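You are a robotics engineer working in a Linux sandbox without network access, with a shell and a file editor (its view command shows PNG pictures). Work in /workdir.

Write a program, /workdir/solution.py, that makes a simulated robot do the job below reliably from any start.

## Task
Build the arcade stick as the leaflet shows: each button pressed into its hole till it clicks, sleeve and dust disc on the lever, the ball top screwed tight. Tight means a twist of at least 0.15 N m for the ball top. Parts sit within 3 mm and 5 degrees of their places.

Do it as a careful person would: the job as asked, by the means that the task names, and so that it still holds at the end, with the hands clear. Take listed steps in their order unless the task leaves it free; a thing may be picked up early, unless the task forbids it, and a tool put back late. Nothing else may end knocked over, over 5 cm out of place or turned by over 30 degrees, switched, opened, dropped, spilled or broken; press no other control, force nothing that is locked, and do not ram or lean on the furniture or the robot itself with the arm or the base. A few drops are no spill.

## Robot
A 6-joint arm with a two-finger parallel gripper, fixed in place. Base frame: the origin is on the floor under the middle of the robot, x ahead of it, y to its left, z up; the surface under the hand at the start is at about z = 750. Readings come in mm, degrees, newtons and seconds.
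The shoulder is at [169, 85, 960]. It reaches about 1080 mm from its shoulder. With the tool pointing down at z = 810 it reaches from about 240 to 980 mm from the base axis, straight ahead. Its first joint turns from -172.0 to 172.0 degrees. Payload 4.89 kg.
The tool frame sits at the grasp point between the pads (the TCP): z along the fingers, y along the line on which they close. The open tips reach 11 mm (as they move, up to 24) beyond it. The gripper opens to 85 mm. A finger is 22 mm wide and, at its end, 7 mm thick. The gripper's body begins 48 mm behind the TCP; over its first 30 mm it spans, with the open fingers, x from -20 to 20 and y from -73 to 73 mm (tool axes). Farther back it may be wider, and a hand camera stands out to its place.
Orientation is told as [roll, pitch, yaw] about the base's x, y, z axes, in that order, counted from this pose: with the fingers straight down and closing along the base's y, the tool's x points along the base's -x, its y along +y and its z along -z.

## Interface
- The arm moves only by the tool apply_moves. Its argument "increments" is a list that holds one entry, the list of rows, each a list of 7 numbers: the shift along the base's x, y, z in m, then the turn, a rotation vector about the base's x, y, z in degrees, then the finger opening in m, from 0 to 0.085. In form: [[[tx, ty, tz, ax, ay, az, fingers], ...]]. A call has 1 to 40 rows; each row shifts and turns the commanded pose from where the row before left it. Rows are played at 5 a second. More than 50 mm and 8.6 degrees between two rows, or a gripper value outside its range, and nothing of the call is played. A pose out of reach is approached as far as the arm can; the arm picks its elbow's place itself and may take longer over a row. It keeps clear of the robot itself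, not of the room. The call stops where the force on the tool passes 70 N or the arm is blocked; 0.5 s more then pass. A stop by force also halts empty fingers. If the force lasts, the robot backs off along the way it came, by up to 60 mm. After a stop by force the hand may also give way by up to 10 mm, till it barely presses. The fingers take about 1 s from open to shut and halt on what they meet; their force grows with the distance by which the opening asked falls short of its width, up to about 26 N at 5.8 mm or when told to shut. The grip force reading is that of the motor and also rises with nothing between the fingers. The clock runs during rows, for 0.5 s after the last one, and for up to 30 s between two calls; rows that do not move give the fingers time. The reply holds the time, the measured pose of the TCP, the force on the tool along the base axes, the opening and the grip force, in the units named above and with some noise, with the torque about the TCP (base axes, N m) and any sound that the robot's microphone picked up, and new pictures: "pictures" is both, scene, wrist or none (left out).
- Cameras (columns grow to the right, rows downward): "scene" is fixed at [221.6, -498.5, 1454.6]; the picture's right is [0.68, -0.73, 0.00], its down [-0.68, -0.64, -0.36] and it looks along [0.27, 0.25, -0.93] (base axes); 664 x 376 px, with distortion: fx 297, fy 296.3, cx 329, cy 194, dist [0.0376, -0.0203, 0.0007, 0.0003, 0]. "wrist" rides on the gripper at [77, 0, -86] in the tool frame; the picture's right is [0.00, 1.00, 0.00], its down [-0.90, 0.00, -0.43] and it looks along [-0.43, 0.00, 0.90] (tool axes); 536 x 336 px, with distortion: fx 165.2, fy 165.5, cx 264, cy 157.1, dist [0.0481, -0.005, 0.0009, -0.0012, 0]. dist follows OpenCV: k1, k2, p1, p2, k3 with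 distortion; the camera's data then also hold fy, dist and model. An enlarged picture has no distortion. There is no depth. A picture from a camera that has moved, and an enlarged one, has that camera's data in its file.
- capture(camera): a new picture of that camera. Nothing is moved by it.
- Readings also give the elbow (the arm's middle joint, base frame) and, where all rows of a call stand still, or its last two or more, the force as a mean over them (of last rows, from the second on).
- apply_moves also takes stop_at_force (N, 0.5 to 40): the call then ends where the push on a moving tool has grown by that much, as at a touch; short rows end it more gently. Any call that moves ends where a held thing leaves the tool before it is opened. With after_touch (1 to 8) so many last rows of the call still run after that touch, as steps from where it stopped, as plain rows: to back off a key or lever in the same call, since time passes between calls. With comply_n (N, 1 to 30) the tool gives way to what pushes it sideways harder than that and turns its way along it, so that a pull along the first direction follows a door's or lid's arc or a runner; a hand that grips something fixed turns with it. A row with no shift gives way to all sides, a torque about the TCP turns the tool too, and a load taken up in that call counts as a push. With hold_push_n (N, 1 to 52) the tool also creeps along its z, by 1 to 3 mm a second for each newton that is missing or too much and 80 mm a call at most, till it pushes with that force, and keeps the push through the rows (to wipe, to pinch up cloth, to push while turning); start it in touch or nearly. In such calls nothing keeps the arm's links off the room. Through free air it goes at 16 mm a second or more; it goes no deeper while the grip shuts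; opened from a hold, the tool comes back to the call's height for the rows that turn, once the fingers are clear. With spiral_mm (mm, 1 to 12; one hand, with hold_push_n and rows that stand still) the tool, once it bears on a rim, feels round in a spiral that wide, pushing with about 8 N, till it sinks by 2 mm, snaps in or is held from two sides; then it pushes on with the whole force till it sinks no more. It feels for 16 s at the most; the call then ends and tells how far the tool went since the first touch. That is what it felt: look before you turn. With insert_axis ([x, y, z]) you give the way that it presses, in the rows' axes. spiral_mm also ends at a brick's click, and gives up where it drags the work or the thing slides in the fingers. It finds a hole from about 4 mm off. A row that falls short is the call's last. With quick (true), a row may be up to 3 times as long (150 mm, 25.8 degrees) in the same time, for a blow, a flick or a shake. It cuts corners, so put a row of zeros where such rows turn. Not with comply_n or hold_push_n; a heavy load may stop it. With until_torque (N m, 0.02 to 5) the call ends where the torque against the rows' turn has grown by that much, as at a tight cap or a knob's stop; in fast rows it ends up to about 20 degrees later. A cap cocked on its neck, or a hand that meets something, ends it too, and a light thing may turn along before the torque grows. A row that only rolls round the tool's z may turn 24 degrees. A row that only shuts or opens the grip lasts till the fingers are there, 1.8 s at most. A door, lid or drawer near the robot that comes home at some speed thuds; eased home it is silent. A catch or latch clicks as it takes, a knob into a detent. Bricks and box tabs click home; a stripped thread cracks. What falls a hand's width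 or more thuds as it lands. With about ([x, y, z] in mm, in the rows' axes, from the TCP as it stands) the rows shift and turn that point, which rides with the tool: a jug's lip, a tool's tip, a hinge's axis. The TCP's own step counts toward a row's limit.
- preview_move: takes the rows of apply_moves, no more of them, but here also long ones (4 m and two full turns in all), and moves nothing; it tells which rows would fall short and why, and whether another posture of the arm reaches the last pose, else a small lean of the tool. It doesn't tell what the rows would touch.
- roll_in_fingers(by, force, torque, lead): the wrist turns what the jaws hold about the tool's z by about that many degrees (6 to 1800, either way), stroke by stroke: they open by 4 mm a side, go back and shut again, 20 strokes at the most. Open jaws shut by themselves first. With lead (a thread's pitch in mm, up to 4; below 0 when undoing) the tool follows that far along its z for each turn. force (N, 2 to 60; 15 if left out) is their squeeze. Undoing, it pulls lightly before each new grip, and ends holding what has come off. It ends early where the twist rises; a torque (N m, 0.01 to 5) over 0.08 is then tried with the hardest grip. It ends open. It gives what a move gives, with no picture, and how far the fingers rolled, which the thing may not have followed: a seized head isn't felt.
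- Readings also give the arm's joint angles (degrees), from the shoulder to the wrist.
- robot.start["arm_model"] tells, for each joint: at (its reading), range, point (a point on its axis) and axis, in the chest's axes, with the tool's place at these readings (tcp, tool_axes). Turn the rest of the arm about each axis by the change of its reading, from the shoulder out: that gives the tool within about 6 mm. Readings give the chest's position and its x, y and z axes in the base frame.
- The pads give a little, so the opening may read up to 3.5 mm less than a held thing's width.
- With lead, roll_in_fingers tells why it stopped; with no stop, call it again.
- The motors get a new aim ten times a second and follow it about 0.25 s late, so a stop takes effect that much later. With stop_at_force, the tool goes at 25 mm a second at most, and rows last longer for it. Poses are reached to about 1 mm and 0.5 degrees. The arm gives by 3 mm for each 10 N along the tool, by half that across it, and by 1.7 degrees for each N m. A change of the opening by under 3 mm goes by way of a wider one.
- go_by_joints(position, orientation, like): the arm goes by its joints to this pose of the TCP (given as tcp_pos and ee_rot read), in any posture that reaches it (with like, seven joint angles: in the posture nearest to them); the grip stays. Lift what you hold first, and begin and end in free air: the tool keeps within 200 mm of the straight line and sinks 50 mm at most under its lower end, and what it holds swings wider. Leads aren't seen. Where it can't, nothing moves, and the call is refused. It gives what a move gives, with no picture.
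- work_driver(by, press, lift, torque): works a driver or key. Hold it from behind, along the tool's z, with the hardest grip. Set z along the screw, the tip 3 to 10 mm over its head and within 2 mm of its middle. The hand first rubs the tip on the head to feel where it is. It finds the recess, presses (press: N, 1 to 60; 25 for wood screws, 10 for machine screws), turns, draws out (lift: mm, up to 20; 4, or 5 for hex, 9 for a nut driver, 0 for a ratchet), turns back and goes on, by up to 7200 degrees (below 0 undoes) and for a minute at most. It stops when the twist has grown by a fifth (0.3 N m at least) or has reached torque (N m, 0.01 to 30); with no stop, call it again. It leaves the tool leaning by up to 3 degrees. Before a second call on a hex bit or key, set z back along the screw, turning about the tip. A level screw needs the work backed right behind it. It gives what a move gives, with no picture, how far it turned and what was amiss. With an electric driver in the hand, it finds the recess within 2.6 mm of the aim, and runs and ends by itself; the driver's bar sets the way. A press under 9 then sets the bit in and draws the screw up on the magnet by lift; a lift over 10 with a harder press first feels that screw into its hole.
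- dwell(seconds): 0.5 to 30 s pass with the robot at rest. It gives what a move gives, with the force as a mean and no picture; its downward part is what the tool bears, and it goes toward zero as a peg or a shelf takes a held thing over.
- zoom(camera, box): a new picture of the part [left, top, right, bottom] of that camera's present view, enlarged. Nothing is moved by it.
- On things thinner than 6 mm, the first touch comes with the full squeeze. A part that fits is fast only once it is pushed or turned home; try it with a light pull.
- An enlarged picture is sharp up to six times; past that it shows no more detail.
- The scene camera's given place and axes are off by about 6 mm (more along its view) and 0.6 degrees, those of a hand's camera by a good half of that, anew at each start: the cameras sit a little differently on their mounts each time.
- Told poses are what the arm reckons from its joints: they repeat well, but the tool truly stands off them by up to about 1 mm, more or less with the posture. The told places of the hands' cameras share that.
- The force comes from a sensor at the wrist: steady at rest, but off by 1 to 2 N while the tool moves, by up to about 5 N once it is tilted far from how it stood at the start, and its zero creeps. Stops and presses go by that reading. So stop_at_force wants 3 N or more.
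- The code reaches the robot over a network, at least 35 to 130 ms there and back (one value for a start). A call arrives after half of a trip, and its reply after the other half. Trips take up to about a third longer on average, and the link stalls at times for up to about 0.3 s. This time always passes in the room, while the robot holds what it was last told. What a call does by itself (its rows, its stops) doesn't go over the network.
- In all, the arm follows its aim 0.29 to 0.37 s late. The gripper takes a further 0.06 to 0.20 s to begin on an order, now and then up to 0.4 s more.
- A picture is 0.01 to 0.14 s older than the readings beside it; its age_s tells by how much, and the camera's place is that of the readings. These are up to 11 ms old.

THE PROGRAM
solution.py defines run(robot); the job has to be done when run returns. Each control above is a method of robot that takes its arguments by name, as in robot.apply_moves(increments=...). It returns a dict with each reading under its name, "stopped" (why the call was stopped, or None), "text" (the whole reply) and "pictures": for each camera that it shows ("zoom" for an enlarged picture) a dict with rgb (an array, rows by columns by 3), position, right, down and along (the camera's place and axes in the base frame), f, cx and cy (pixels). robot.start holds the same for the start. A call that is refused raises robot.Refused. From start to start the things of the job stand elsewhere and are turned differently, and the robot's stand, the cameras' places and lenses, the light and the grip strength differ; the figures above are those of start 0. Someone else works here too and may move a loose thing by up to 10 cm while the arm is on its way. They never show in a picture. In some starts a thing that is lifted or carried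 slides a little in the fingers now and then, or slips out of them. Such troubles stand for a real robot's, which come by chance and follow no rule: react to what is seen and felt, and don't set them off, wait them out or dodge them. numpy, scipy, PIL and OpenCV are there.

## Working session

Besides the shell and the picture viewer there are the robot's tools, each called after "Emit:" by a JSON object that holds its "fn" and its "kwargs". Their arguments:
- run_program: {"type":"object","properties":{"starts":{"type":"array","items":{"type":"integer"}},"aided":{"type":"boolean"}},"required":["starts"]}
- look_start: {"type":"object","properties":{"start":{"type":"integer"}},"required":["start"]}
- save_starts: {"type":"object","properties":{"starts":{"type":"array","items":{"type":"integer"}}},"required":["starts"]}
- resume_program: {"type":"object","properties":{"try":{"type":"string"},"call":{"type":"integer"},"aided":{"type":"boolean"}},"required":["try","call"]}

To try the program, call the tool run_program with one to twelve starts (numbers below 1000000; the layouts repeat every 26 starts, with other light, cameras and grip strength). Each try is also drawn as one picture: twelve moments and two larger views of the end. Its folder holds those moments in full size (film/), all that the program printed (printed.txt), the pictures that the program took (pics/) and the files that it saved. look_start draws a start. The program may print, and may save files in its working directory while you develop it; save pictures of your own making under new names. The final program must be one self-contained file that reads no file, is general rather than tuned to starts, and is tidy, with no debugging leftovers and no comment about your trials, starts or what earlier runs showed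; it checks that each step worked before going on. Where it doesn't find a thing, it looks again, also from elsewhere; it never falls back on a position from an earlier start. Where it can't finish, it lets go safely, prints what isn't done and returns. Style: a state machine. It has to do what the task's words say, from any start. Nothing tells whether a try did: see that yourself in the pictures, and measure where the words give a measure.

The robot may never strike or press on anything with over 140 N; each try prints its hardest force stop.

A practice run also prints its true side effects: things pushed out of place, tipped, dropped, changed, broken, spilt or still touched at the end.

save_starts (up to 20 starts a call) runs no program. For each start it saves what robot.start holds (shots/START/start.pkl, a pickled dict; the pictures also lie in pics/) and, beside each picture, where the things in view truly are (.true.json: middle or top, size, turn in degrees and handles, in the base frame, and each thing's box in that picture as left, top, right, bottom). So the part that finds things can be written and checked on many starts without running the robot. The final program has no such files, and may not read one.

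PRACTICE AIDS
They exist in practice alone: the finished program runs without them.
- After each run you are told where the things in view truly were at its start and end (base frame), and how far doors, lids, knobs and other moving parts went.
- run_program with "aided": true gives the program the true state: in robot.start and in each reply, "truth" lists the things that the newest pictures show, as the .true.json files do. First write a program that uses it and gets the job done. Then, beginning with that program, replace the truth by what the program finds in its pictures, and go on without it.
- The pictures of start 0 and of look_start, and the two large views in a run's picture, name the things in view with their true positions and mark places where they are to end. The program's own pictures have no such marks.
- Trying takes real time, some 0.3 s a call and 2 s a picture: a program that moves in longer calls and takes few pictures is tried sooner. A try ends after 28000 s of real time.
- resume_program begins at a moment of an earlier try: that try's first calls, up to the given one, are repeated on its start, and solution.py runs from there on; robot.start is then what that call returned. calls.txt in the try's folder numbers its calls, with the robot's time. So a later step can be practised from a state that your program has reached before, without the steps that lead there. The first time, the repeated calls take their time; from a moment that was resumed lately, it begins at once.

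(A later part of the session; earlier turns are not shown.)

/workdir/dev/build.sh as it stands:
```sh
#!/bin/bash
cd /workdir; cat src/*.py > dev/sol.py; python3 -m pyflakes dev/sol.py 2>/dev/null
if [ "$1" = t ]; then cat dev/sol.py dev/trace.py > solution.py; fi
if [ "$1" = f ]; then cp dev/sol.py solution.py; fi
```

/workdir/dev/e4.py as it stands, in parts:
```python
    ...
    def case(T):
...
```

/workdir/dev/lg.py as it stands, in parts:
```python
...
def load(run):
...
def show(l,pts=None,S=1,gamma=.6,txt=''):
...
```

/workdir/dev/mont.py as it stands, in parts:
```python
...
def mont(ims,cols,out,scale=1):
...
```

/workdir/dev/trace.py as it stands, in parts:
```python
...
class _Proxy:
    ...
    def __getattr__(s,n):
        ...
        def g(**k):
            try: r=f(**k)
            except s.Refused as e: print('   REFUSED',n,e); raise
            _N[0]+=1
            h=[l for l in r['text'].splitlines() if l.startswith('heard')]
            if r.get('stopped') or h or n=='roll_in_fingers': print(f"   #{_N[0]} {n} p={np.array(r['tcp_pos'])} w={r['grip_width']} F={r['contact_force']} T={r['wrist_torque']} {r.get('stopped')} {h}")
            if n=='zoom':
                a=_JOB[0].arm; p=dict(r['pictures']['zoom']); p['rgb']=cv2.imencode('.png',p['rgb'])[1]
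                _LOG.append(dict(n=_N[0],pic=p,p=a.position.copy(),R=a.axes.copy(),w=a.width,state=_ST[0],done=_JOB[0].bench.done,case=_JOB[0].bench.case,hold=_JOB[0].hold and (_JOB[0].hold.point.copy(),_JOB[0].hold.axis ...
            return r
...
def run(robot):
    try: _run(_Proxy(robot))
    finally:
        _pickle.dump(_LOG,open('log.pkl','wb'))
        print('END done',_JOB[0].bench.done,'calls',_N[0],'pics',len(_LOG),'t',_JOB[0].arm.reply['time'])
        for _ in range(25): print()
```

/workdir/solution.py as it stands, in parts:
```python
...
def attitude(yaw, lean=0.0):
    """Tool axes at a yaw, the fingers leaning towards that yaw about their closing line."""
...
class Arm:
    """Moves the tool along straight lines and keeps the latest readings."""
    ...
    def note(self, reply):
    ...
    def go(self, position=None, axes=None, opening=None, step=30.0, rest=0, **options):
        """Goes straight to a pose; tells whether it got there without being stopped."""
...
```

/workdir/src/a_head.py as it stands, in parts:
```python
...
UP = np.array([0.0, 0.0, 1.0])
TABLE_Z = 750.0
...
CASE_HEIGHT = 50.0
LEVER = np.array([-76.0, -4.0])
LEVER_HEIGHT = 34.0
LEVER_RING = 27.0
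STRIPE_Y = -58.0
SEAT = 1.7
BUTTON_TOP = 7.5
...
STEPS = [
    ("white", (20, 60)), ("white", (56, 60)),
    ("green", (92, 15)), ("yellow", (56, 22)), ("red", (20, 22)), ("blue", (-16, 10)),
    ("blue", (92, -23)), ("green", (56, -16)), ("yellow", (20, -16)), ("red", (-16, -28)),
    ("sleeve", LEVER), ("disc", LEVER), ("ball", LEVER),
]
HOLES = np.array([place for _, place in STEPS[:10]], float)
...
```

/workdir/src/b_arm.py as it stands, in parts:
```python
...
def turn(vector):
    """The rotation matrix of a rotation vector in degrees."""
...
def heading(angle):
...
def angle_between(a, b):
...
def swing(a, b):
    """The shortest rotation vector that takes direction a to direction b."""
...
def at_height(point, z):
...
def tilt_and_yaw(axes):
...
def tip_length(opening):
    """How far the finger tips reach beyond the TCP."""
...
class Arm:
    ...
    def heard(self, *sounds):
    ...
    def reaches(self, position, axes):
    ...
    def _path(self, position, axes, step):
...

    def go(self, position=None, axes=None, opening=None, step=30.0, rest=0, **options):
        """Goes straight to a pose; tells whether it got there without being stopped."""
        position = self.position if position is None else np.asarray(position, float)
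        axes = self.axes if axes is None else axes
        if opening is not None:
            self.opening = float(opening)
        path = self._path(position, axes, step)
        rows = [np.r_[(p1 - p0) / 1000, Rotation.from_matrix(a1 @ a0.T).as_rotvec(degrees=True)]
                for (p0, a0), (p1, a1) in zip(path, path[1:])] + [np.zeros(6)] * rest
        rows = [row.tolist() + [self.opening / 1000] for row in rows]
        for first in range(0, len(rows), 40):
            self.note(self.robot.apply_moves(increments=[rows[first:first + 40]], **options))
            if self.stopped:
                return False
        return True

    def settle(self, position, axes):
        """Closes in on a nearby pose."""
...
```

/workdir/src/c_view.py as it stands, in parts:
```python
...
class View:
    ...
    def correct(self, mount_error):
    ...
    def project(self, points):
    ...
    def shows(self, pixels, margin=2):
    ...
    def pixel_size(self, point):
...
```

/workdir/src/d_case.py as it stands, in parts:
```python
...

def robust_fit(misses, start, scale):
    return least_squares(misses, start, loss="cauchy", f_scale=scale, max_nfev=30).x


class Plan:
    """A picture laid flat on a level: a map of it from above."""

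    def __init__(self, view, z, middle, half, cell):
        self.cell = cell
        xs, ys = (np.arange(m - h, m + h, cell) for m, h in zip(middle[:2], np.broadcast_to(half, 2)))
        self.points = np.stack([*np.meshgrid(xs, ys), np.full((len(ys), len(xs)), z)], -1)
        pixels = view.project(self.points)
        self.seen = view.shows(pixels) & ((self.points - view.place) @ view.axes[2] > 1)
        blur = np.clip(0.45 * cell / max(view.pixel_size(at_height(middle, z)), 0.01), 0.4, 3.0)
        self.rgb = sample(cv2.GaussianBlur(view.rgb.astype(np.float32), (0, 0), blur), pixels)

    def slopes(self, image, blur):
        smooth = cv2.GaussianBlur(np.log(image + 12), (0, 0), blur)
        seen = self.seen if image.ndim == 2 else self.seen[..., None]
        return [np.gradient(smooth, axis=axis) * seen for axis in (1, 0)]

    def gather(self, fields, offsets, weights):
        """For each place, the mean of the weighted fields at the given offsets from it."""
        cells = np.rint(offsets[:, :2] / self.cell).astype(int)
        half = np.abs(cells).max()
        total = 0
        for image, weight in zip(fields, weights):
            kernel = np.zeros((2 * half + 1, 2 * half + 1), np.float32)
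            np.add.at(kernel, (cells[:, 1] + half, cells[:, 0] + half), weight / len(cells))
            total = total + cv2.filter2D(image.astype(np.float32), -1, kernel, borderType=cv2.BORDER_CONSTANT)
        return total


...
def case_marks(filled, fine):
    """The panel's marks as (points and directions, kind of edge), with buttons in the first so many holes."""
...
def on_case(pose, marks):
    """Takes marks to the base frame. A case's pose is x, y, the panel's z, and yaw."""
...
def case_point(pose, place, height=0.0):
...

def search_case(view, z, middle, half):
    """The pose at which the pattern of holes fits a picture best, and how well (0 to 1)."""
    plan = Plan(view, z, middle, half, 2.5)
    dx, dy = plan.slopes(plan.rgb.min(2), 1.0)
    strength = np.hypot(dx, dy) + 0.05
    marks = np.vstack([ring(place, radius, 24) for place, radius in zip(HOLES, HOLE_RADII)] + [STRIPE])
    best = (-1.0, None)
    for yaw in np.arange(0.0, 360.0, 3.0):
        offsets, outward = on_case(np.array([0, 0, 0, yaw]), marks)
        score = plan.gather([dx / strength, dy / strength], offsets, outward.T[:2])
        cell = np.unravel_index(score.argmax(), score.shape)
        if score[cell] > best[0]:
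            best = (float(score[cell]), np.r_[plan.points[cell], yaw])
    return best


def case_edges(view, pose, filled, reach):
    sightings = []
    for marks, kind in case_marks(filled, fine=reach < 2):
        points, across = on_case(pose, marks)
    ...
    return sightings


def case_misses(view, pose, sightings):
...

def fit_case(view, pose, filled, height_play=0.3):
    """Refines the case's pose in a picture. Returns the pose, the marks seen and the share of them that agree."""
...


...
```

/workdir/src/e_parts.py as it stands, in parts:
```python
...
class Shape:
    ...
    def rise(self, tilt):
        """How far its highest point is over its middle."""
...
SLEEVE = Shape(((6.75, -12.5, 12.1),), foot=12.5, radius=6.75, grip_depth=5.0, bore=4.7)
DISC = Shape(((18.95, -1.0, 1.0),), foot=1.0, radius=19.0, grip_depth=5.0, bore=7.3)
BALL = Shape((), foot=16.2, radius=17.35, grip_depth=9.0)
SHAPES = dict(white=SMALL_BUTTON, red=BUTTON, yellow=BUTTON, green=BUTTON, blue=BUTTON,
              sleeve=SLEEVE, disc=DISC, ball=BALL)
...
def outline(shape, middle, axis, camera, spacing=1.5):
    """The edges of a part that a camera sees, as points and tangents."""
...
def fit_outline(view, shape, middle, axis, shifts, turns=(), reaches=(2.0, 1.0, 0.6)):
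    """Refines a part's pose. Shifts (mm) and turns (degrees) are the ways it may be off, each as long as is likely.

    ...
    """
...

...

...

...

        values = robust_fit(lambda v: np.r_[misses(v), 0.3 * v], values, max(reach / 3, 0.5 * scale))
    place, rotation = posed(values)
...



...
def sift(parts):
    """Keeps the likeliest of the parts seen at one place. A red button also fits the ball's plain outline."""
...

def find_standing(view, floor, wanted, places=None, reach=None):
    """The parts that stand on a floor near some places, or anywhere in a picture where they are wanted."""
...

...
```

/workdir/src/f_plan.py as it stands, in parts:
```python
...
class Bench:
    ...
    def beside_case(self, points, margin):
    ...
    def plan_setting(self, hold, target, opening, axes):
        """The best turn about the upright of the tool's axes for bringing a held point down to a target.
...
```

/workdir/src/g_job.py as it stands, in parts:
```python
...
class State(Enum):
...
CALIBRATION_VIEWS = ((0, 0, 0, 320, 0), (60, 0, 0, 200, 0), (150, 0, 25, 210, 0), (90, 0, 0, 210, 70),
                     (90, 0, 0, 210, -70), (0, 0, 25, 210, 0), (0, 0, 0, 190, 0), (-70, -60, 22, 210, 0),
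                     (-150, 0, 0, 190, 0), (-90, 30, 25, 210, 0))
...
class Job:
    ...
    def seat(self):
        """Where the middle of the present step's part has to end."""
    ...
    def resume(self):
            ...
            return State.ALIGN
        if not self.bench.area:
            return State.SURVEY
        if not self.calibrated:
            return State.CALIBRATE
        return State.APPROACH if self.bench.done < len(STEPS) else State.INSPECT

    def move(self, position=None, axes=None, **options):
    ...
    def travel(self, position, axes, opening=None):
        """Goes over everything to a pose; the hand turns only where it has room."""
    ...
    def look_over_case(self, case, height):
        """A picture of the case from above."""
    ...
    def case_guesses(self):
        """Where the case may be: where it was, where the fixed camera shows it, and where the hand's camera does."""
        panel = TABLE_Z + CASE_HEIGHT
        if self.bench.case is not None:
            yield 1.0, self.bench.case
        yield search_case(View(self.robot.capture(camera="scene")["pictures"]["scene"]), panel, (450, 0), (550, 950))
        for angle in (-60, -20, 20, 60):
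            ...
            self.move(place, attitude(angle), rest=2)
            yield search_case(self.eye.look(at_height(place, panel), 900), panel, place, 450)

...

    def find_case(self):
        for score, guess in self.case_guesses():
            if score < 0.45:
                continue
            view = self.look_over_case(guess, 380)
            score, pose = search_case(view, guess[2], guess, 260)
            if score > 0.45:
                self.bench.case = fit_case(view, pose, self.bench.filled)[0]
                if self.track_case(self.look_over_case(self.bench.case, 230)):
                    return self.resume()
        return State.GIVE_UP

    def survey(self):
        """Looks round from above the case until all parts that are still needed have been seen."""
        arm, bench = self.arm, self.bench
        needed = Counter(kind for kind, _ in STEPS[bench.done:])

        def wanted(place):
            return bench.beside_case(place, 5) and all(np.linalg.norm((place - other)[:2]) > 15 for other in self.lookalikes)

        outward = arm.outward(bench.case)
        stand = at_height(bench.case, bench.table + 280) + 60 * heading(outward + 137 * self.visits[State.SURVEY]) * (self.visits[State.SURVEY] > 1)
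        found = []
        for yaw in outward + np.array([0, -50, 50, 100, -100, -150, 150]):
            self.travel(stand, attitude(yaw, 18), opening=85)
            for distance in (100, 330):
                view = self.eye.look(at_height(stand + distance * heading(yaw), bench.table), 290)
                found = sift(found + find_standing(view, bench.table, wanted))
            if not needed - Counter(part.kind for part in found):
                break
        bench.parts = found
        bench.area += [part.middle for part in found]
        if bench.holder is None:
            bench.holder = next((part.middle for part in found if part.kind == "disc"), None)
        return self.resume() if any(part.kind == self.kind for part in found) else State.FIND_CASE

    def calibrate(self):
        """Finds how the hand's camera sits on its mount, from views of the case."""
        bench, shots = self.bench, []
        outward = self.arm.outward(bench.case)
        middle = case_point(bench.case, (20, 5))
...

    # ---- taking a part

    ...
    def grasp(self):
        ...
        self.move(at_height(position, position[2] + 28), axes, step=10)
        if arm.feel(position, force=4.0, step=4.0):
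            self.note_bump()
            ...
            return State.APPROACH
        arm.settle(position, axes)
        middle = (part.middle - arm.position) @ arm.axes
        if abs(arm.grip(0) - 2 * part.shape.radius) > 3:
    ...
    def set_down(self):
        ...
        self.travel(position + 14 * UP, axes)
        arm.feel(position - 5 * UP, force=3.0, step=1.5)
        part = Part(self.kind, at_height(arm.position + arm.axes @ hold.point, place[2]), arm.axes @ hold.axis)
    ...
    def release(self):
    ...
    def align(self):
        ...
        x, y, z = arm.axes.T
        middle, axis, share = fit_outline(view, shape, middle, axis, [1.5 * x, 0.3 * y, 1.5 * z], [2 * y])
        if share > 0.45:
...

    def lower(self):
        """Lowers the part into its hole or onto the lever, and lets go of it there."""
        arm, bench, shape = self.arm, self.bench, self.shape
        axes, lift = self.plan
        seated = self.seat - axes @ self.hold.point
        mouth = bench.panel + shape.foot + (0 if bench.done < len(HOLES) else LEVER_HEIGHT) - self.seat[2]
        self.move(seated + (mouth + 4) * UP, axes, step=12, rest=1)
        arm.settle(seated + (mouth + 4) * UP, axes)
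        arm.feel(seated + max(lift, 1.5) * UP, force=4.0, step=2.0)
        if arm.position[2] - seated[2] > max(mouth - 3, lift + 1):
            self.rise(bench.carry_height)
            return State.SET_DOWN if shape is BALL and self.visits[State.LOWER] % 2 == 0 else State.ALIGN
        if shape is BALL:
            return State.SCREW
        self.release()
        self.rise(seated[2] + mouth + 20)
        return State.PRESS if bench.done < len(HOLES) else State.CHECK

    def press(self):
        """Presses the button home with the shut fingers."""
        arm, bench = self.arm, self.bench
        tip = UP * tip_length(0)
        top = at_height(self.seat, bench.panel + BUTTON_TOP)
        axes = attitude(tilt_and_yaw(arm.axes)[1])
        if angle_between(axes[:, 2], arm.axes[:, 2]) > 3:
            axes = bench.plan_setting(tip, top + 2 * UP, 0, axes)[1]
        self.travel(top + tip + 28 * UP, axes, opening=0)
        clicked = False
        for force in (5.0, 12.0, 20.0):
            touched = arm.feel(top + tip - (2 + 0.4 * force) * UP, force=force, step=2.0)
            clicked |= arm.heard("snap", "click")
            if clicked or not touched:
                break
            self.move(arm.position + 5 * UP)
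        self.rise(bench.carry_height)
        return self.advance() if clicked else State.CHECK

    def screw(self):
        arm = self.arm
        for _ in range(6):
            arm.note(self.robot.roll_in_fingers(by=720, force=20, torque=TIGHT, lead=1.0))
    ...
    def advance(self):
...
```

Emit:
{"fn": "run_program", "kwargs": {"starts": [0], "aided": true}}

```text
start 0: the program ran to its end; ended at 408 s after 234 calls; force stops 0; side effects: none; picture: runs/011_start0/film.png
truly, at the start (base frame, mm): arcade stick case middle [525.0, -362.0, 792.0], turned -135.0 degrees; lever sleeve middle [635.0, -190.0, 762.0], turned -47.0 degrees; dust disc middle [585.0, -584.0, 764.0], turned -133.0 degrees; blue arcade button middle [578.0, -493.0, 766.0], turned -132.0 degrees; red arcade button middle [733.0, -212.0, 766.0], turned -69.0 degrees; yellow arcade button middle [820.0, -287.0, 766.0], turned 83.0 degrees; green arcade button middle [769.0, -384.0, 766.0], turned 109.0 degrees; red arcade button middle [532.0, -540.0, 766.0], turned 19.0 degrees; yellow arcade button middle [615.0, -458.0, 766.0], turned 50.0 degrees; green arcade button middle [729.0, -476.0, 766.0], turned -42.0 degrees; blue arcade button middle [714.0, -347.0, 766.0], turned 13.0 degrees; small white button middle [664.0, -393.0, 764.0], turned 78.0 degrees; small white button middle [669.0, -542.0, 764.0], turned -159.0 degrees; ball top middle [547.0, -626.0, 772.0], turned -133.0 degrees; thumb nut middle [356.0, -457.0, 756.0], turned -135.0 degrees; thumb nut middle [392.0, -492.0, 756.0], turned -135.0 degrees
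truly, at the end (base frame, mm): arcade stick case middle [525.0, -362.0, 792.0], turned -135.0 degrees; lever sleeve middle [635.0, -190.0, 762.0], turned -47.0 degrees; dust disc middle [585.0, -584.0, 764.0], turned -133.0 degrees; blue arcade button middle [578.0, -493.0, 766.0], turned -132.0 degrees; red arcade button middle [733.0, -212.0, 766.0], turned -69.0 degrees; yellow arcade button middle [820.0, -287.0, 766.0], turned 83.0 degrees; green arcade button middle [769.0, -384.0, 766.0], turned 109.0 degrees; red arcade button middle [532.0, -540.0, 766.0], turned 19.0 degrees; yellow arcade button middle [615.0, -458.0, 766.0], turned 50.0 degrees; green arcade button middle [729.0, -476.0, 766.0], turned -42.0 degrees; blue arcade button middle [714.0, -347.0, 766.0], turned 13.0 degrees; small white button middle [664.0, -393.0, 764.0], turned 78.0 degrees; small white button middle [669.0, -542.0, 764.0], turned -159.0 degrees; ball top middle [547.0, -626.0, 772.0], turned -133.0 degrees; thumb nut middle [356.0, -457.0, 756.0], turned -135.0 degrees; thumb nut middle [392.0, -492.0, 756.0], turned -135.0 degrees
A
[[0.59 0.26 0.35 0.64 0.74 0.38 0.17 0.57 0.45 0.55]
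 [0.11 0.24 0.7  0.42 0.83 0.45 0.33 0.35 0.35 0.37]
 [0.25 0.24 0.37 0.92 0.63 0.45 0.33 0.44 0.37 0.45]
 [0.4  0.5  0.86 0.58 0.79 0.72 0.14 0.87 0.34 0.56]]
z [ 0.05  0.16 -0.05  0.07]
B
[[0.65 0.65 0.3  0.45 0.1  0.69 1.05 0.98 0.52 0.71]
 [0.37 0.55 0.7  0.67 0.53 0.38 0.76 0.47 0.41 0.23]
 [0.19 0.5  0.86 0.41 0.71 0.27 0.45 0.07 0.55 0.76]
 [0.71 0.42 0.34 0.64 0.3  0.06 0.29 0.27 0.67 0.45]
 [0.32 0.15 0.06 1.04 0.49 0.16 0.08 0.88 0.05 0.66]]
z [-0.03  0.12  0.03 -0.15  0.12]
C
[[0.29 0.45 0.38 0.22 0.12 0.35 0.46 0.37 0.36 1.02]
 [0.53 0.25 0.84 0.41 0.3  0.73 1.05 0.3  0.69 0.36]
 [0.33 0.59 0.58 0.32 0.24 0.83 0.27 0.37 0.48 0.15]
 [0.48 0.55 0.25 0.2  0.1  0.38 0.49 0.74 0.18 0.27]
 [0.25 0.84 0.17 0.41 0.37 0.56 1.   0.7  0.23 1.08]]
z [ 0.    0.12  0.06 -0.02 -0.01]
D
[[0.35 0.52 0.17 0.54 0.91 0.72 0.52 0.39 0.3  1.01]
 [0.37 0.54 0.22 0.36 0.51 0.17 0.47 0.07 0.36 0.5 ]
 [0.58 0.5  0.27 0.7  0.42 0.38 0.87 0.27 0.73 0.09]
 [0.58 0.58 0.27 0.6  0.42 0.41 0.87 0.27 0.73 0.09]]
z [-0.03  0.29 -0.09 -0.04]
```

```bash
cd /workdir && cat > dev/e5.py <<'E'

def run(robot):
    np.set_printoptions(precision=1, suppress=True, linewidth=250)
    arm=Arm(robot); P=np.array([500.,-300,960]); arm.go(P,attitude(-30),rest=2)
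    def series(name,moves,rows=1,rest=0,**k):
        c=arm.position.copy(); out=[]
        for d in moves:
            d=np.array(d,float); c=c+d
            arm.note(robot.apply_moves(increments=[[list(d/1000/rows)+[0,0,0,.05]]*rows+[[0,0,0,0,0,0,.05]]*rest],**k)); out.append(arm.position-c)
        print(name); print(np.array(out).T)
    series('down5',[(0,0,-5)]*14)
    series('updown5',[(0,0,5),(0,0,-5)]*7)
    series('zero',[(0,0,0)]*8)
    series('up1',[(0,0,1)]*14)
    series('x.5',[(.5,0,0)]*14)
    series('y.2',[(0,.2,0)]*14)
    series('updown10 5rows force',[(0,0,10),(0,0,-10)]*7,5,stop_at_force=4)
    series('updown10 5rows rest',[(0,0,10),(0,0,-10)]*7,5,3)
    series('updown2',[(0,0,2),(0,0,-2)]*7,1)
E
cat src/[a-f]*.py dev/e5.py > solution.py
```

```text
(no output)
```

Emit:
{"fn": "run_program", "kwargs": {"starts": [0], "aided": true}}

```text
start 0: the program ran to its end; ended at 152 s after 121 calls; force stops 0; side effects: none; picture: runs/012_start0/film.png
truly, at the start (base frame, mm): arcade stick case middle [525.0, -362.0, 792.0], turned -135.0 degrees; lever sleeve middle [635.0, -190.0, 762.0], turned -47.0 degrees; dust disc middle [585.0, -584.0, 764.0], turned -133.0 degrees; blue arcade button middle [578.0, -493.0, 766.0], turned -132.0 degrees; red arcade button middle [733.0, -212.0, 766.0], turned -69.0 degrees; yellow arcade button middle [820.0, -287.0, 766.0], turned 83.0 degrees; green arcade button middle [769.0, -384.0, 766.0], turned 109.0 degrees; red arcade button middle [532.0, -540.0, 766.0], turned 19.0 degrees; yellow arcade button middle [615.0, -458.0, 766.0], turned 50.0 degrees; green arcade button middle [729.0, -476.0, 766.0], turned -42.0 degrees; blue arcade button middle [714.0, -347.0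, 766.0], turned 13.0 degrees; small white button middle [664.0, -393.0, 764.0], turned 78.0 degrees; small white button middle [669.0, -542.0, 764.0], turned -159.0 degrees; ball top middle [547.0, -626.0, 772.0], turned -133.0 degrees; thumb nut middle [356.0, -457.0, 756.0], turned -135.0 degrees; thumb nut middle [392.0, -492.0, 756.0], turned -135.0 degrees
truly, at the end (base frame, mm): arcade stick case middle [525.0, -362.0, 792.0], turned -135.0 degrees; lever sleeve middle [635.0, -190.0, 762.0], turned -47.0 degrees; dust disc middle [585.0, -584.0, 764.0], turned -133.0 degrees; blue arcade button middle [578.0, -493.0, 766.0], turned -132.0 degrees; red arcade button middle [733.0, -212.0, 766.0], turned -69.0 degrees; yellow arcade button middle [820.0, -287.0, 766.0], turned 83.0 degrees; green arcade button middle [769.0, -384.0, 766.0], turned 109.0 degrees; red arcade button middle [532.0, -540.0, 766.0], turned 19.0 degrees; yellow arcade button middle [615.0, -458.0, 766.0], turned 50.0 degrees; green arcade button middle [729.0, -476.0, 766.0], turned -42.0 degrees; blue arcade button middle [714.0, -347.0, 766.0], turned 13.0 degrees; small white button middle [664.0, -393.0, 764.0], turned 78.0 degrees; small white button middle [669.0, -542.0, 764.0], turned -159.0 degrees; ball top middle [547.0, -626.0, 772.0], turned -133.0 degrees; thumb nut middle [356.0, -457.0, 756.0], turned -135.0 degrees; thumb nut middle [392.0, -492.0, 756.0], turned -135.0 degrees
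down5
[[-0.2 -0.2  0.   0.2  0.   0.2  0.   0.3  0.   0.2  0.   0.1  0.1  0.3]
 [-0.3 -0.1 -0.4 -0.3 -0.4 -0.3 -0.2 -0.4 -0.5 -0.4 -0.4 -0.3 -0.3 -0.5]
 [-0.2 -0.1  0.3 -0.1 -0.2 -0.4  0.3  0.2  0.1  0.1 -0.1 -0.4 -0.4 -0.4]]
updown5
[[-0.2 -0.3 -0.1 -0.2 -0.3 -0.2 -0.2 -0.1 -0.3 -0.1 -0.2 -0.1 -0.2 -0.1]
 [ 0.   0.2  0.   0.2 -0.1  0.  -0.1  0.   0.   0.2  0.3  0.1  0.1  0.1]
 [ 0.2  0.   0.3  0.   0.4  0.   0.4  0.1  0.5  0.1  0.4  0.1  0.3  0.1]]
zero
[[ 0.   0.   0.   0.   0.   0.   0.   0. ]
 [-0.1 -0.1 -0.1 -0.1 -0.1 -0.1 -0.1 -0.1]
 [ 0.   0.   0.   0.   0.   0.   0.   0. ]]
up1
[[ 0.1 -0.1 -0.1 -0.1 -0.1 -0.1  0.  -0.2 -0.1 -0.1 -0.1  0.  -0.1 -0.1]
 [-0.1 -0.1  0.   0.  -0.1 -0.1  0.1 -0.1  0.   0.1  0.3  0.   0.1  0. ]
 [ 0.2 -0.1  0.   0.2  0.4  0.3  0.3  0.3  0.5  0.4  0.5  0.4  0.5  0.5]]
x.5
[[-0.6 -0.2  0.   0.3 -0.3  0.   0.2  0.4 -0.1  0.2 -0.4 -0.2 -0.1 -0.6]
 [ 0.   0.7 -0.1  0.6  0.6 -0.1  0.8 -0.1 -0.1  0.7  0.7 -0.1  0.5  0.5]
 [ 0.1  0.   0.1  0.2  0.1  0.2  0.2  0.2  0.1 -0.1 -0.1  0.  -0.1 -0.1]]
y.2
[[ 0.   0.   0.   0.9  0.9  0.9  0.9  0.9  0.3  0.3  0.9  0.9  0.9  0.9]
 [-0.2 -0.4 -0.6 -0.1 -0.4 -0.5 -0.8 -1.  -0.2 -0.4  0.  -0.2 -0.4 -0.6]
 [ 0.   0.   0.   0.3  0.3  0.3  0.3  0.3  0.4  0.3  0.2  0.3  0.3  0.3]]
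updown10 5rows force
[[-0.1  0.   0.   0.2 -0.1  0.2 -0.3  0.1  0.1  0.1  0.  -0.1 -0.1  0. ]
 [ 0.2  0.2  0.5  0.1  0.5  0.3  0.5  0.4  0.7  0.7  1.   0.6  1.2  0.8]
 [-0.4 -0.2 -0.8 -0.3 -0.6 -0.5 -0.7 -0.6  0.  -0.6 -0.9  0.3 -1.2 -0.2]]
updown10 5rows rest
[[ 0.5  0.3  0.   0.3 -0.6 -0.5  0.3 -0.1  0.1  0.4 -0.1  0.1  0.   0.3]
 [-0.6  0.1  0.2  0.  -0.2 -0.4 -0.7 -0.3 -0.5 -0.4 -0.2 -0.5 -0.3 -0.5]
 [-0.2 -0.2 -0.6 -0.1 -0.6  0.1 -0.5 -0.2 -0.4 -0.2 -0.5 -0.2 -0.4  0. ]]
updown2
[[-0.2  0.   0.  -0.2  0.   0.3 -0.2 -0.1  0.1  0.1  0.1  0.1 -0.2  0.2]
 [ 0.2  0.4  0.1  0.1  0.3  0.1  0.1  0.3  0.4  0.3  0.3  0.2  0.1  0.2]
 [ 0.   0.   0.1  0.3 -0.2  0.   0.1  0.2 -0.2 -0.3 -0.2 -0.3 -0.1 -0.1]]
```

```bash
cd /workdir && for s in 0 5 14; do echo == $s; grep -v '^$' runs/010_start$s/printed.txt | awk '/^\[/{if($1!=p){printf "\n%s",$1; p=$1}; printf " %s",$2; next} /apply_moves/{printf "(stop z=%s%s)", $(NF>0?6:0), (/snap/?" snap":"")}' | head -12; echo; done; grep -A12 "^\[6\] approach" runs/010_start0/printed.txt | head -16 | cut -c1-200; grep -A12 "^\[9\] approach" runs/010_start0/printed.txt | head -14 | cut -c1-200
```

```text
== 0

[0] find_case survey calibrate approach grasp align lower press(stop z=830.9] snap)
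[1] approach grasp align lower press(stop z=831. snap)
[2] approach grasp align lower(stop z=824.7]) press(stop z=831.3] snap)
[3] approach grasp align lower press(stop z=831.3] snap)
[4] approach grasp align lower press(stop z=831.2] snap)
[5] approach grasp align lower press(stop z=831. snap)
[6] approach grasp align(stop z=885.4]) recover survey approach grasp align lower press(stop z=831.3] snap)
[7] approach grasp align lower press(stop z=831.1] snap)
[8] approach grasp align lower press(stop z=831.2] snap)
[9] approach grasp approach approach survey approach grasp align lower(stop z=824.5]) press(stop z=831.1] snap)
[10] approach grasp align lower check

== 5

[0] find_case survey calibrate approach grasp align lower(stop z=w=27.1) press(stop z=w=0.0 snap)
[1] approach grasp align lower press(stop z=w=0.0 snap)
[2] approach grasp align lower(stop z=w=32.9) press(stop z=w=0.0 snap)
[3] approach grasp align lower press(stop z=w=0.0 snap)
[4] approach grasp align lower press(stop z=w=0.0 snap)
[5] approach grasp align lower press(stop z=w=0.0 snap)
[6] approach grasp align lower press(stop z=w=0.0 snap)
[7] approach grasp align lower press(stop z=w=0.0 snap)
[8] approach grasp align lower press(stop z=w=0.0 snap)
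[9] approach grasp align lower press(stop z=w=0.0 snap)
[10] approach grasp align lower check

== 14

[0] find_case survey calibrate approach grasp align lower(stop z=]) press(stop z=w=0.0 snap)
[1] approach grasp align lower(stop z=w=26.4) press(stop z=w=0.0 snap)
[2] approach grasp align lower press(stop z=w=0.0 snap)
[3] approach grasp align lower press(stop z=w=0.0 snap)
[4] approach grasp align lower press(stop z=w=0.0 snap)
[5] approach grasp align lower press(stop z=w=0.0 snap)
[6] approach grasp align lower press(stop z=w=0.0 snap)
[7] approach grasp align lower press(stop z=w=0.0 snap)
[8] approach grasp align lower press(stop z=w=0.0 snap)
[9] approach grasp align lower press(stop z=w=0.0 snap)
[10] approach grasp align lower(stop z=w=12.4) align lower(stop z=w=12.4) align lower(stop z=w=12.4) align lower(stop z=w=12.4) check survey approach approach survey find_case approach survey find_case approach survey approach survey find_case approach survey find_case approach survey approach(stop z=w=26.8) recover find_case approach(stop z=w=47.6) recover find_case approach(stop z=w=49.6) recover find_case approach(stop z=w=46.4) recover find_case give_up
[6] approach #180 t=306 pic=38
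    blue[ 713.5 -347.5  774.5]t0s0.92 [yaw-36lean-0, [-0.  0. 15.]]
[6] grasp #184 t=312 pic=39
    hold [-0.2   0.   14.77] [ 0. -0. -1.] w 32.9 [yaw-36lean-0, [-0.  0. 15.]]
[6] align #188 t=320 pic=39
   #189 apply_moves p=[ 597.9 -373.9  885.4] w=0.0 F=[-0.2, -0.4, 0.5] T=[0.04, -0.03, -0.01] stopped in row 7: the held thing left the tool; the commanded pose is now the measured one ['heard: thud']
[6] recover #189 t=322 pic=39
[6] survey #190 t=324 pic=39
    [disc[ 584.3 -585.4  763.3]t0s0.78, red[ 732.2 -212.3  775. ]t0s0.72, sleeve[ 634.2 -190.1  761.8]t0s0.71, blue[ 796.8 -292.8  775. ]t0s0.69, green[ 727.3 -476.6  775. ]t0s0.67, yellow[ 830.7 -283
[6] approach #202 t=340 pic=45
    blue[ 797.5 -292.4  775. ]t0s0.89 [yaw-6lean-0, [-0.  0. 15.]]
[6] grasp #206 t=347 pic=46
    hold [-0.22 -0.   14.29] [ 0.  0. -1.] w 32.9 [yaw-6lean-0, [-0.  0. 15.]]
[6] align #213 t=360 pic=46
      fit_case d=[-0.2  -0.3   0.05 -0.04] share=0.75
      fit_outline d=[-0.3  -0.68  0.17] turn=[-0.    0.01  0.  ] share=0.81
[9] approach #283 t=477 pic=54
    red[ 732.4 -212.2  774.7]t0s0.84 [yaw36lean8, [ 1.32  0.   15.33]]
[9] grasp #287 t=485 pic=55
[9] approach #292 t=494 pic=55
[9] approach #294 t=495 pic=56
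[9] survey #294 t=495 pic=56
    [disc[ 584.6 -585.   763.3]t0s0.77, red[ 693.6 -144.6  775. ]t0s0.71, sleeve[ 634.2 -190.1  761.8]t0s0.69, ball[ 545.4 -633.8  765.5]t0s0.99]
[9] approach #308 t=517 pic=62
    red[ 694.  -144.9  775. ]t0s0.85 [yaw42lean8, [ 1.32  0.   15.33]]
[9] grasp #312 t=525 pic=63
    hold [ 1.57  0.   14.67] [-0.14 -0.   -0.99] w 32.9 [yaw42lean8, [ 1.32  0.   15.33]]
[9] align #319 t=536 pic=63
      fit_case d=[-0.18 -0.23 -0.27 -0.02] share=0.74
      fit_outline d=[-0.49 -0.8  -0.04] turn=[ 0.   -0.97  0.  ] share=0.81
```

```bash
cd /workdir && python3 dev/lg.py 010_start0 38-45 4 0.85; sed -n 184,192p runs/010_start0/calls.txt | cut -c1-200
```

```text
184 312.5 s zoom
185 313.8 s apply_moves
186 316.5 s apply_moves
187 317.9 s apply_moves
188 320.5 s apply_moves
189 322.4 s apply_moves
190 324.4 s apply_moves
191 326.6 s apply_moves
192 328.0 s apply_moves
```

View /workdir/pics/m.png

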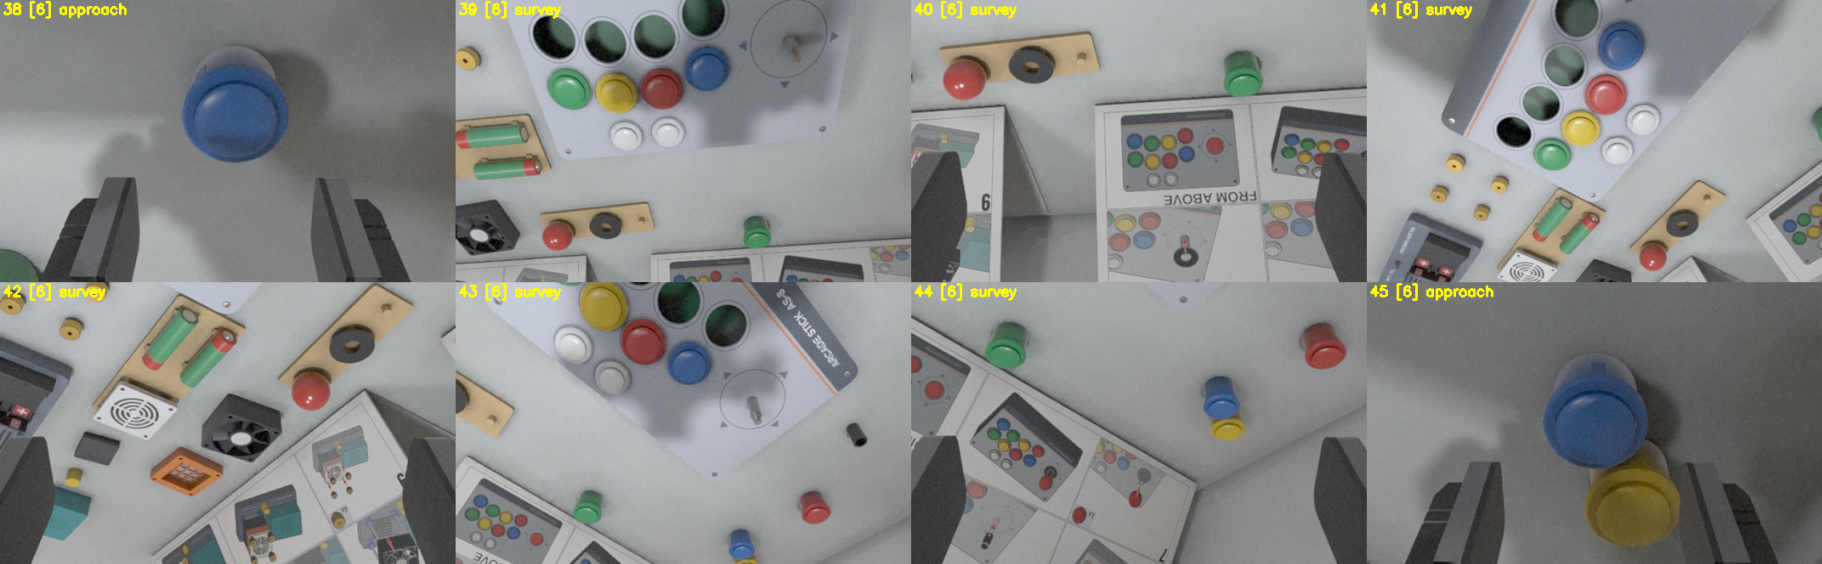

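```bash
cd /workdir && python3 - <<'E'
def sub(f,a,b,c=None):
    t=open(f).read()
    if c is None:
        assert a in t,(f,a); t=t.replace(a,b)
    else:
        i=t.index(a); j=t.index(b,i) if b else len(t); t=t[:i]+c+t[j:]
    open(f,'w').write(t)
sub('src/c_view.py','def robust_fit','class Plan','''def robust_fit(misses, values, tolerance, trust=150.0):
    """The values that make misses (mm) small, passing over those far beyond a tolerance.

    Values are scaled so that 1 is a likely size for each; trust is what the misses weigh against that.
    """
    for _ in range(6):
        now = misses(values)
        slopes = np.stack([misses(values + 1e-3 * step) - now for step in np.eye(len(values))], 1) / 1e-3
        weighted = slopes.T * trust / max(len(now), 1) / (1 + (now / tolerance) ** 2)
        values = values - np.linalg.solve(weighted @ slopes + np.eye(len(values)), weighted @ now + values)
    return values


''')
sub('src/e_parts.py','''robust_fit(lambda v: np.r_[misses(v), 0.3 * v], values, max(reach / 3, 0.5 * scale))''','''robust_fit(misses, values, max(reach / 3, 0.5 * scale))''')
sub('src/d_case.py','def search_case','def case_edges','''def search_case(view, z, middle, half, filled):
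    """The pose at which the pattern of holes fits a picture best, and how well (0 to 1)."""
    plan = Plan(view, z, middle, half, 2.5)
    dx, dy = plan.slopes(plan.rgb.min(2), 1.0)
    strength = np.hypot(dx, dy) + 0.05
    marks = case_marks(filled, fine=False)[1][0]
    best = (-1.0, None)
    for yaw in np.arange(0.0, 360.0, 3.0):
        offsets, outward = on_case(np.array([0, 0, 0, yaw]), marks)
        score = plan.gather([dx / strength, dy / strength], offsets, outward.T[:2])
        cell = np.unravel_index(score.argmax(), score.shape)
        if score[cell] > best[0]:
            best = (float(score[cell]), np.r_[plan.points[cell], yaw])
    return best


''')
sub('src/d_case.py','def fit_case',None,'''def fit_case(view, start, filled, height_play=0.7):
    """Refines the case's pose in a picture. Returns the pose, the marks seen and the share of them that agree."""
    scale, play, values = view.pixel_size(start[:3]), np.array([10, 10, height_play, 5]), np.zeros(4)
    for reach in (6.0, 3.0, 1.3, 0.9):
        sightings = case_edges(view, start + values * play, filled, reach)
        values = robust_fit(lambda v: case_misses(view, start + v * play, sightings) * scale, values, reach / 6, 1000)
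    pose = start + values * play
    shown = sum(view.shows(view.project(on_case(pose, marks)[0]), 4).sum() for marks, _ in sightings)
    agreeing = np.sum(np.abs(case_misses(view, pose, sightings)) * scale < max(0.3, 0.5 * scale))
    return pose, sightings, agreeing / max(shown, 80)


def calibrate(shots, pose):
    """The hand camera's mount error and the case's pose that explain all (view, marks seen), and the worst misfit."""
    def misses(values):
        for view, sightings in shots:
            view.correct(values[:6])
            yield case_misses(view, values[6:], sightings) * view.pixel_size(values[6:9])

    def doubts(values):
        return np.r_[values[:6] / [4, 4, 4, 0.5, 0.5, 0.5], (values[8] - TABLE_Z - CASE_HEIGHT) / 2]

    values = least_squares(lambda v: np.concatenate([*misses(v), doubts(v)]), np.r_[np.zeros(6), pose],
                           loss="soft_l1", f_scale=0.5).x
    return values[:6], values[6:], max(np.median(np.abs(miss)) for miss in misses(values))
''')
sub('src/b_arm.py','    def go(self',None,'''    def _play(self, rows, **options):
        rows = [np.r_[row[:3] / 1000, row[3:], self.opening / 1000].tolist() for row in rows]
        for first in range(0, len(rows), 40):
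            self.note(self.robot.apply_moves(increments=[rows[first:first + 40]], **options))
            if self.stopped:
                return False
        return True

    def go(self, position=None, axes=None, opening=None, step=30.0, rest=0, **options):
        """Goes straight to a pose; tells whether it got there without being stopped."""
        position = self.position if position is None else np.asarray(position, float)
        axes = self.axes if axes is None else axes
        if opening is not None:
            self.opening = float(opening)
        path = self._path(position, axes, step)
        rows = [np.r_[p1 - p0, Rotation.from_matrix(a1 @ a0.T).as_rotvec(degrees=True)]
                for (p0, a0), (p1, a1) in zip(path, path[1:])]
        return self._play(rows + [np.zeros(6)] * rest, **options)

    def centre(self, point, target, tolerance):
        """Brings a point of the tool straight over a target. Each try bobs up and down, as the joints stick."""
        for _ in range(8):
            miss = (target - self.position - self.axes @ point) * [1, 1, 0]
            if np.linalg.norm(miss) < tolerance:
                break
            self._play([np.r_[2 * UP + miss, 0, 0, 0], np.r_[-2 * UP, 0, 0, 0]])

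    def feel(self, height, force=4.0, step=2.0):
        """Goes slowly straight down to a height; tells whether it touched something on the way."""
        return not self.go(at_height(self.position, height), step=step, stop_at_force=force)

    def spiral(self, width, force):
        """Feels round for the opening under a held part that bears on its rim."""
        self._play([np.zeros(6)] * 3, hold_push_n=force, spiral_mm=width, insert_axis=[0, 0, -1])

    def grip(self, opening):
        self.go(opening=opening)
        return self.width
''')
J='src/g_job.py'
sub(J,'''        if not self.bench.area:
            return State.SURVEY
        if not self.calibrated:
            return State.CALIBRATE
''','''        if not self.calibrated:
            return State.CALIBRATE
''')
sub(J,'''panel, (450, 0), (550, 950))''','''panel, (450, 0), (550, 950), filled)''')
sub(J,'''panel, place, 450)''','''panel, place, 450, filled)''')
sub(J,'''        panel = TABLE_Z + CASE_HEIGHT
''','''        panel, filled = TABLE_Z + CASE_HEIGHT, self.bench.filled
''')
sub(J,'    def find_case','    # ---- taking','''    def find_case(self):
        bench = self.bench
        for score, guess in self.case_guesses():
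            if score < 0.45:
                continue
            score, pose = search_case(self.look_over_case(guess, 380), guess[2], guess, 260, bench.filled)
            if score < 0.45:
                continue
            view = self.look_over_case(pose, 230)
            pose, _, share = fit_case(view, pose, bench.filled, height_play=0.7 if self.calibrated else 6.0)
            if share > 0.4:
                bench.case = pose
                return self.resume()
        return State.GIVE_UP

    def calibrate(self):
        """Finds how the hand's camera sits on its mount, from views of the case."""
        bench, shots = self.bench, []
        outward = self.arm.outward(bench.case)
        middle = case_point(bench.case, (20, 5))
        for yaw, direction, tilt, distance, side in CALIBRATION_VIEWS:
            axes = turn(np.cross(-UP, heading(outward + direction)) * tilt) @ attitude(outward + yaw)
            position = self.eye.stand(middle, axes, distance) + side * axes[:, 1]
            if not self.arm.reaches(position, axes):
                continue
            self.move(position, axes, rest=2)
            view = self.eye.look(middle, 190)
            _, sightings, share = fit_case(view, bench.case, 0, height_play=6.0)
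            if share < 0.6:
                score, pose = search_case(view, bench.panel, bench.case, 200, 0)
                if score < 0.45 or np.linalg.norm(pose[:2] - bench.case[:2]) > 15:
                    return State.FIND_CASE
                _, sightings, _ = fit_case(view, pose, 0, height_play=6.0)
            shots.append((view, sightings))
            self.eye.mount_error, bench.case, misfit = calibrate(shots, bench.case)
        self.calibrated = misfit < 0.5
        return State.SURVEY if self.calibrated else State.FIND_CASE

    def survey(self):
        """Looks round from above the case until each part still needed has been seen from two places."""
        arm, bench = self.arm, self.bench
        needed = Counter(kind for kind, _ in STEPS[bench.done:])
        outward = arm.outward(bench.case) + 25 * (self.visits[State.SURVEY] % 2 - 1)
        looks, found = [], []
        for yaw in outward + np.array([0, -50, 50, 100, -100, -140, 155]):
            for side in (-45, 45):
                stand = at_height(bench.case + side * np.r_[heading(yaw + 90), 0], bench.table + 280)
                self.travel(stand, attitude(yaw, 18), opening=85)
                views = [self.eye.look(at_height(bench.case[:3] + distance * heading(yaw), bench.table), 290)
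                         for distance in (100, 330)]
                looks.append(sift(part for view in views for part in find_standing(view, bench.table, self.may_hold_part)))
            found = seen_twice(looks)
            if not needed - Counter(part.kind for part in found):
                break
        bench.parts = found
        bench.area += [part.middle for part in found]
        if bench.holder is None:
            bench.holder = next((part.middle for part in found if part.kind == "disc"), None)
        return State.APPROACH if any(part.kind == self.kind for part in found) else State.FIND_CASE

    def may_hold_part(self, place):
        return self.bench.beside_case(place, 5) and all(np.linalg.norm((place - other)[:2]) > 15 for other in self.lookalikes)

''')
sub('src/e_parts.py','def find_standing','''def seen_twice(looks):
    """The parts that at least two looks show at the same place; drawings and chance likenesses shift or vanish."""
    def support(part):
        return sum(any(other.kind == part.kind and np.linalg.norm(other.middle - part.middle) < 8 for other in look)
                   for look in looks)

    return sift(part for look in looks for part in look if support(part) > 1)


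def find_standing''')
sub(J,'''        if arm.feel(position, force=4.0, step=4.0):''','''        if arm.feel(position[2], step=4.0):''')
sub(J,'''        arm.settle(position, axes)
        middle = (part''','''        middle = (part''')
sub(J,'arm.feel(position - 5 * UP, force=3.0, step=1.5)','arm.feel(position[2] - 5, force=3.0, step=1.5)')
sub(J,'''        middle, axis, share = fit_outline(view, shape, middle, axis, [1.5 * x, 0.3 * y, 1.5 * z], [2 * y])''','''        middle, axis, share = fit_outline(view, shape, middle, axis, [1.5 * x, y, 0.7 * z], [0.5 * y])''')
sub(J,'    def lower','    def screw','''    def lower(self):
        """Lowers the part into its hole or onto the lever, and lets go of it there."""
        arm, bench, shape = self.arm, self.bench, self.shape
        axes, lift = self.plan
        seated = self.seat - axes @ self.hold.point
        rim = bench.panel + {SLEEVE: SHAFT_HEIGHT, DISC: SHAFT_HEIGHT, BALL: LEVER_HEIGHT}.get(shape, 0)
        mouth = seated[2] + rim + shape.foot - self.seat[2]
        self.move(at_height(seated, mouth + (13 if shape in (SLEEVE, DISC) else 4)), axes, step=12, rest=1)
        arm.centre(self.hold.point, self.seat, 0.3)
        goal = seated[2] + max(lift, 1.5)
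        entered = max(mouth - 3.5, goal + 1)
        if arm.feel(goal) and arm.position[2] > entered:
            arm.spiral(3, 8)
        if arm.position[2] > entered:
            self.rise(bench.carry_height)
            return State.SET_DOWN if shape is BALL else State.ALIGN
        if shape is BALL:
            return State.SCREW
        self.release()
        self.rise(mouth + 20)
        return State.PRESS if bench.done < len(HOLES) else State.CHECK

    def press(self):
        """Presses the button home with the shut fingers."""
        arm, bench = self.arm, self.bench
        tip = UP * tip_length(0)
        top = at_height(self.seat, bench.panel + BUTTON_TOP)
        axes = attitude(tilt_and_yaw(arm.axes)[1])
        if angle_between(axes[:, 2], arm.axes[:, 2]) > 3:
            axes = bench.plan_setting(tip, top + 2 * UP, 0, axes)[1]
        self.travel(top + tip + 28 * UP, axes, opening=0)
        clicked = False
        for force in (5.0, 12.0, 20.0):
            touched = arm.feel((top + tip)[2] - 2 - 0.4 * force, force)
            clicked |= arm.heard("snap", "click")
            if clicked or not touched:
                break
            self.move(arm.position + 5 * UP)
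        self.rise(bench.carry_height)
        return self.advance() if clicked else State.CHECK

''')
sub('src/a_head.py','LEVER_HEIGHT = 34.0\n','LEVER_HEIGHT = 34.0\nSHAFT_HEIGHT = 25.0\n')
sub('dev/trace.py',"""            if r.get('stopped') or h or n=='roll_in_fingers':""","""            if 'spiral_mm' in k: print('   SPIRAL',[l for l in r['text'].splitlines() if 'spiral' in l or 'touch' in l])
            if r.get('stopped') or h or n=='roll_in_fingers' or 'spiral_mm' in k:""")
sub('dev/trace.py',"""{r.get('stopped')} {h}")""","""{str(r.get('stopped'))[:60]} {h}")""")
sub('dev/trace.py',"""        for _ in range(25): print()""","""        print(' '*4000)""")
E
dev/build.sh t; cat > /tmp/j.py <<'E'
import sys; sys.path.insert(0,'/workdir/dev')
from lg import *
ims=[]
for r in('010_start0','010_start5','010_start14'):
    L=load(r); seen=set()
    for a,l in zip(L,L[1:]):
        if l['state']=='align' and a['state']=='align' and a['n']==l['n']-1 and l['done'] not in seen:
            seen.add(l['done']); sh=SHAPES[STEPS[l['done']][0]]; v=view(l); x,y,z=l['R'].T
            m0,a0=l['p']+l['R']@l['hold'][0],l['R']@l['hold'][1]
            m,ax,s=fit_outline(v,sh,m0,a0,[1.5*x,y,.7*z],[.5*y])
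            m2,ax2,s2=fit_outline(v,sh,m0,a0,[3*x,y,4*z],[8*y])
            p,_,s3=fit_case(view(a),a['case'],min(a['done'],10))
            print(r,l['done'],(m-m0)@l['R'],round(s,2),'|',(m2-m0)@l['R'],(swing(a0,ax2)@y).round(1),round(s2,2),'|',p-a['case'],round(s3,2))
            if l['done'] in(0,1):
                P=outline(sh,m,ax,v.place,1.5)[0]; ims.append(show(l,P,2.5,.8)[60:660,400:940])
    for l in L:
        if l['state']=='find_case' and l['done']>9 and len(seen)<14:
            seen.add(l['i']+100); v=view(l); sc,p=search_case(v,800,l['case'],260,10); q,_,s=fit_case(v,p,10); print(sc,q-l['case'],s)
mont(ims,3,'/workdir/pics/m.png')
E
python3 /tmp/j.py
```

```text
010_start0 0 [-0.7  -0.84  0.76] 0.86 | [-0.73 -0.84  0.8 ] 0.1 0.87 | [-0.1   0.06  0.02  0.01] 0.99
010_start0 1 [-1.59 -0.43  3.2 ] 0.66 | [-1.61 -0.44  3.23] 4.1 0.67 | [ 0.16  0.03 -0.14  0.02] 0.98
010_start0 2 [-0.14 -0.56  0.07] 0.81 | [-0.16 -0.57  0.1 ] -0.6 0.82 | [ 0.11 -0.07 -0.16 -0.04] 0.91
010_start0 3 [ 1.16 -0.25 -0.71] 0.82 | [ 1.19 -0.25 -0.74] -0.0 0.83 | [-0.3  -0.11  0.52 -0.02] 0.77
010_start0 4 [-0.05 -0.56  0.18] 0.84 | [-0.06 -0.56  0.19] 0.0 0.84 | [ 0.24  0.16 -0.33  0.04] 0.8
010_start0 5 [-0.41 -0.81  0.17] 0.8 | [-0.43 -0.81  0.2 ] -0.2 0.8 | [-0.22  0.13  0.14  0.04] 0.83
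010_start0 6 [-0.29 -0.68  0.16] 0.81 | [-0.31 -0.69  0.18] 0.0 0.81 | [-0.2  -0.3   0.05 -0.04] 0.75
010_start0 7 [ 0.57 -0.24 -0.35] 0.82 | [ 0.58 -0.24 -0.37] 0.0 0.81 | [ 0.09 -0.09  0.08 -0.02] 0.64
010_start0 8 [-0.5  -0.46  0.86] 0.8 | [-0.52 -0.46  0.89] -0.1 0.8 | [ 0.31  0.41 -0.18  0.02] 0.68
010_start0 9 [-0.49 -0.8  -0.04] 0.81 | [-0.49 -0.8  -0.03] -1.0 0.81 | [-0.18 -0.23 -0.27 -0.02] 0.74
010_start0 10 [-0.47 -0.44  0.61] 0.69 | [-0.31 -0.28  0.47] 0.4 0.69 | [ 0.15  0.23 -0.1   0.07] 0.71
010_start0 11 [ 0.4  -0.96 -0.64] 0.89 | [ 0.35 -0.96 -0.58] -0.3 0.88 | [-0.18 -0.38  0.22 -0.03] 0.69Traceback (most recent call last):
  File "<stdin>", line 8, in <module>
  File "<stdin>", line 6, in sub
ValueError: substring not found
Traceback (most recent call last):
  File "/tmp/j.py", line 18, in <module>
    seen.add(l['i']+100); v=view(l); sc,p=search_case(v,800,l['case'],260,10); q,_,s=fit_case(v,p,10); print(sc,q-l['case'],s)
                                          ~~~~~~~~~~~^^^^^^^^^^^^^^^^^^^^^^^^
TypeError: search_case() takes 4 positional arguments but 5 were given
```

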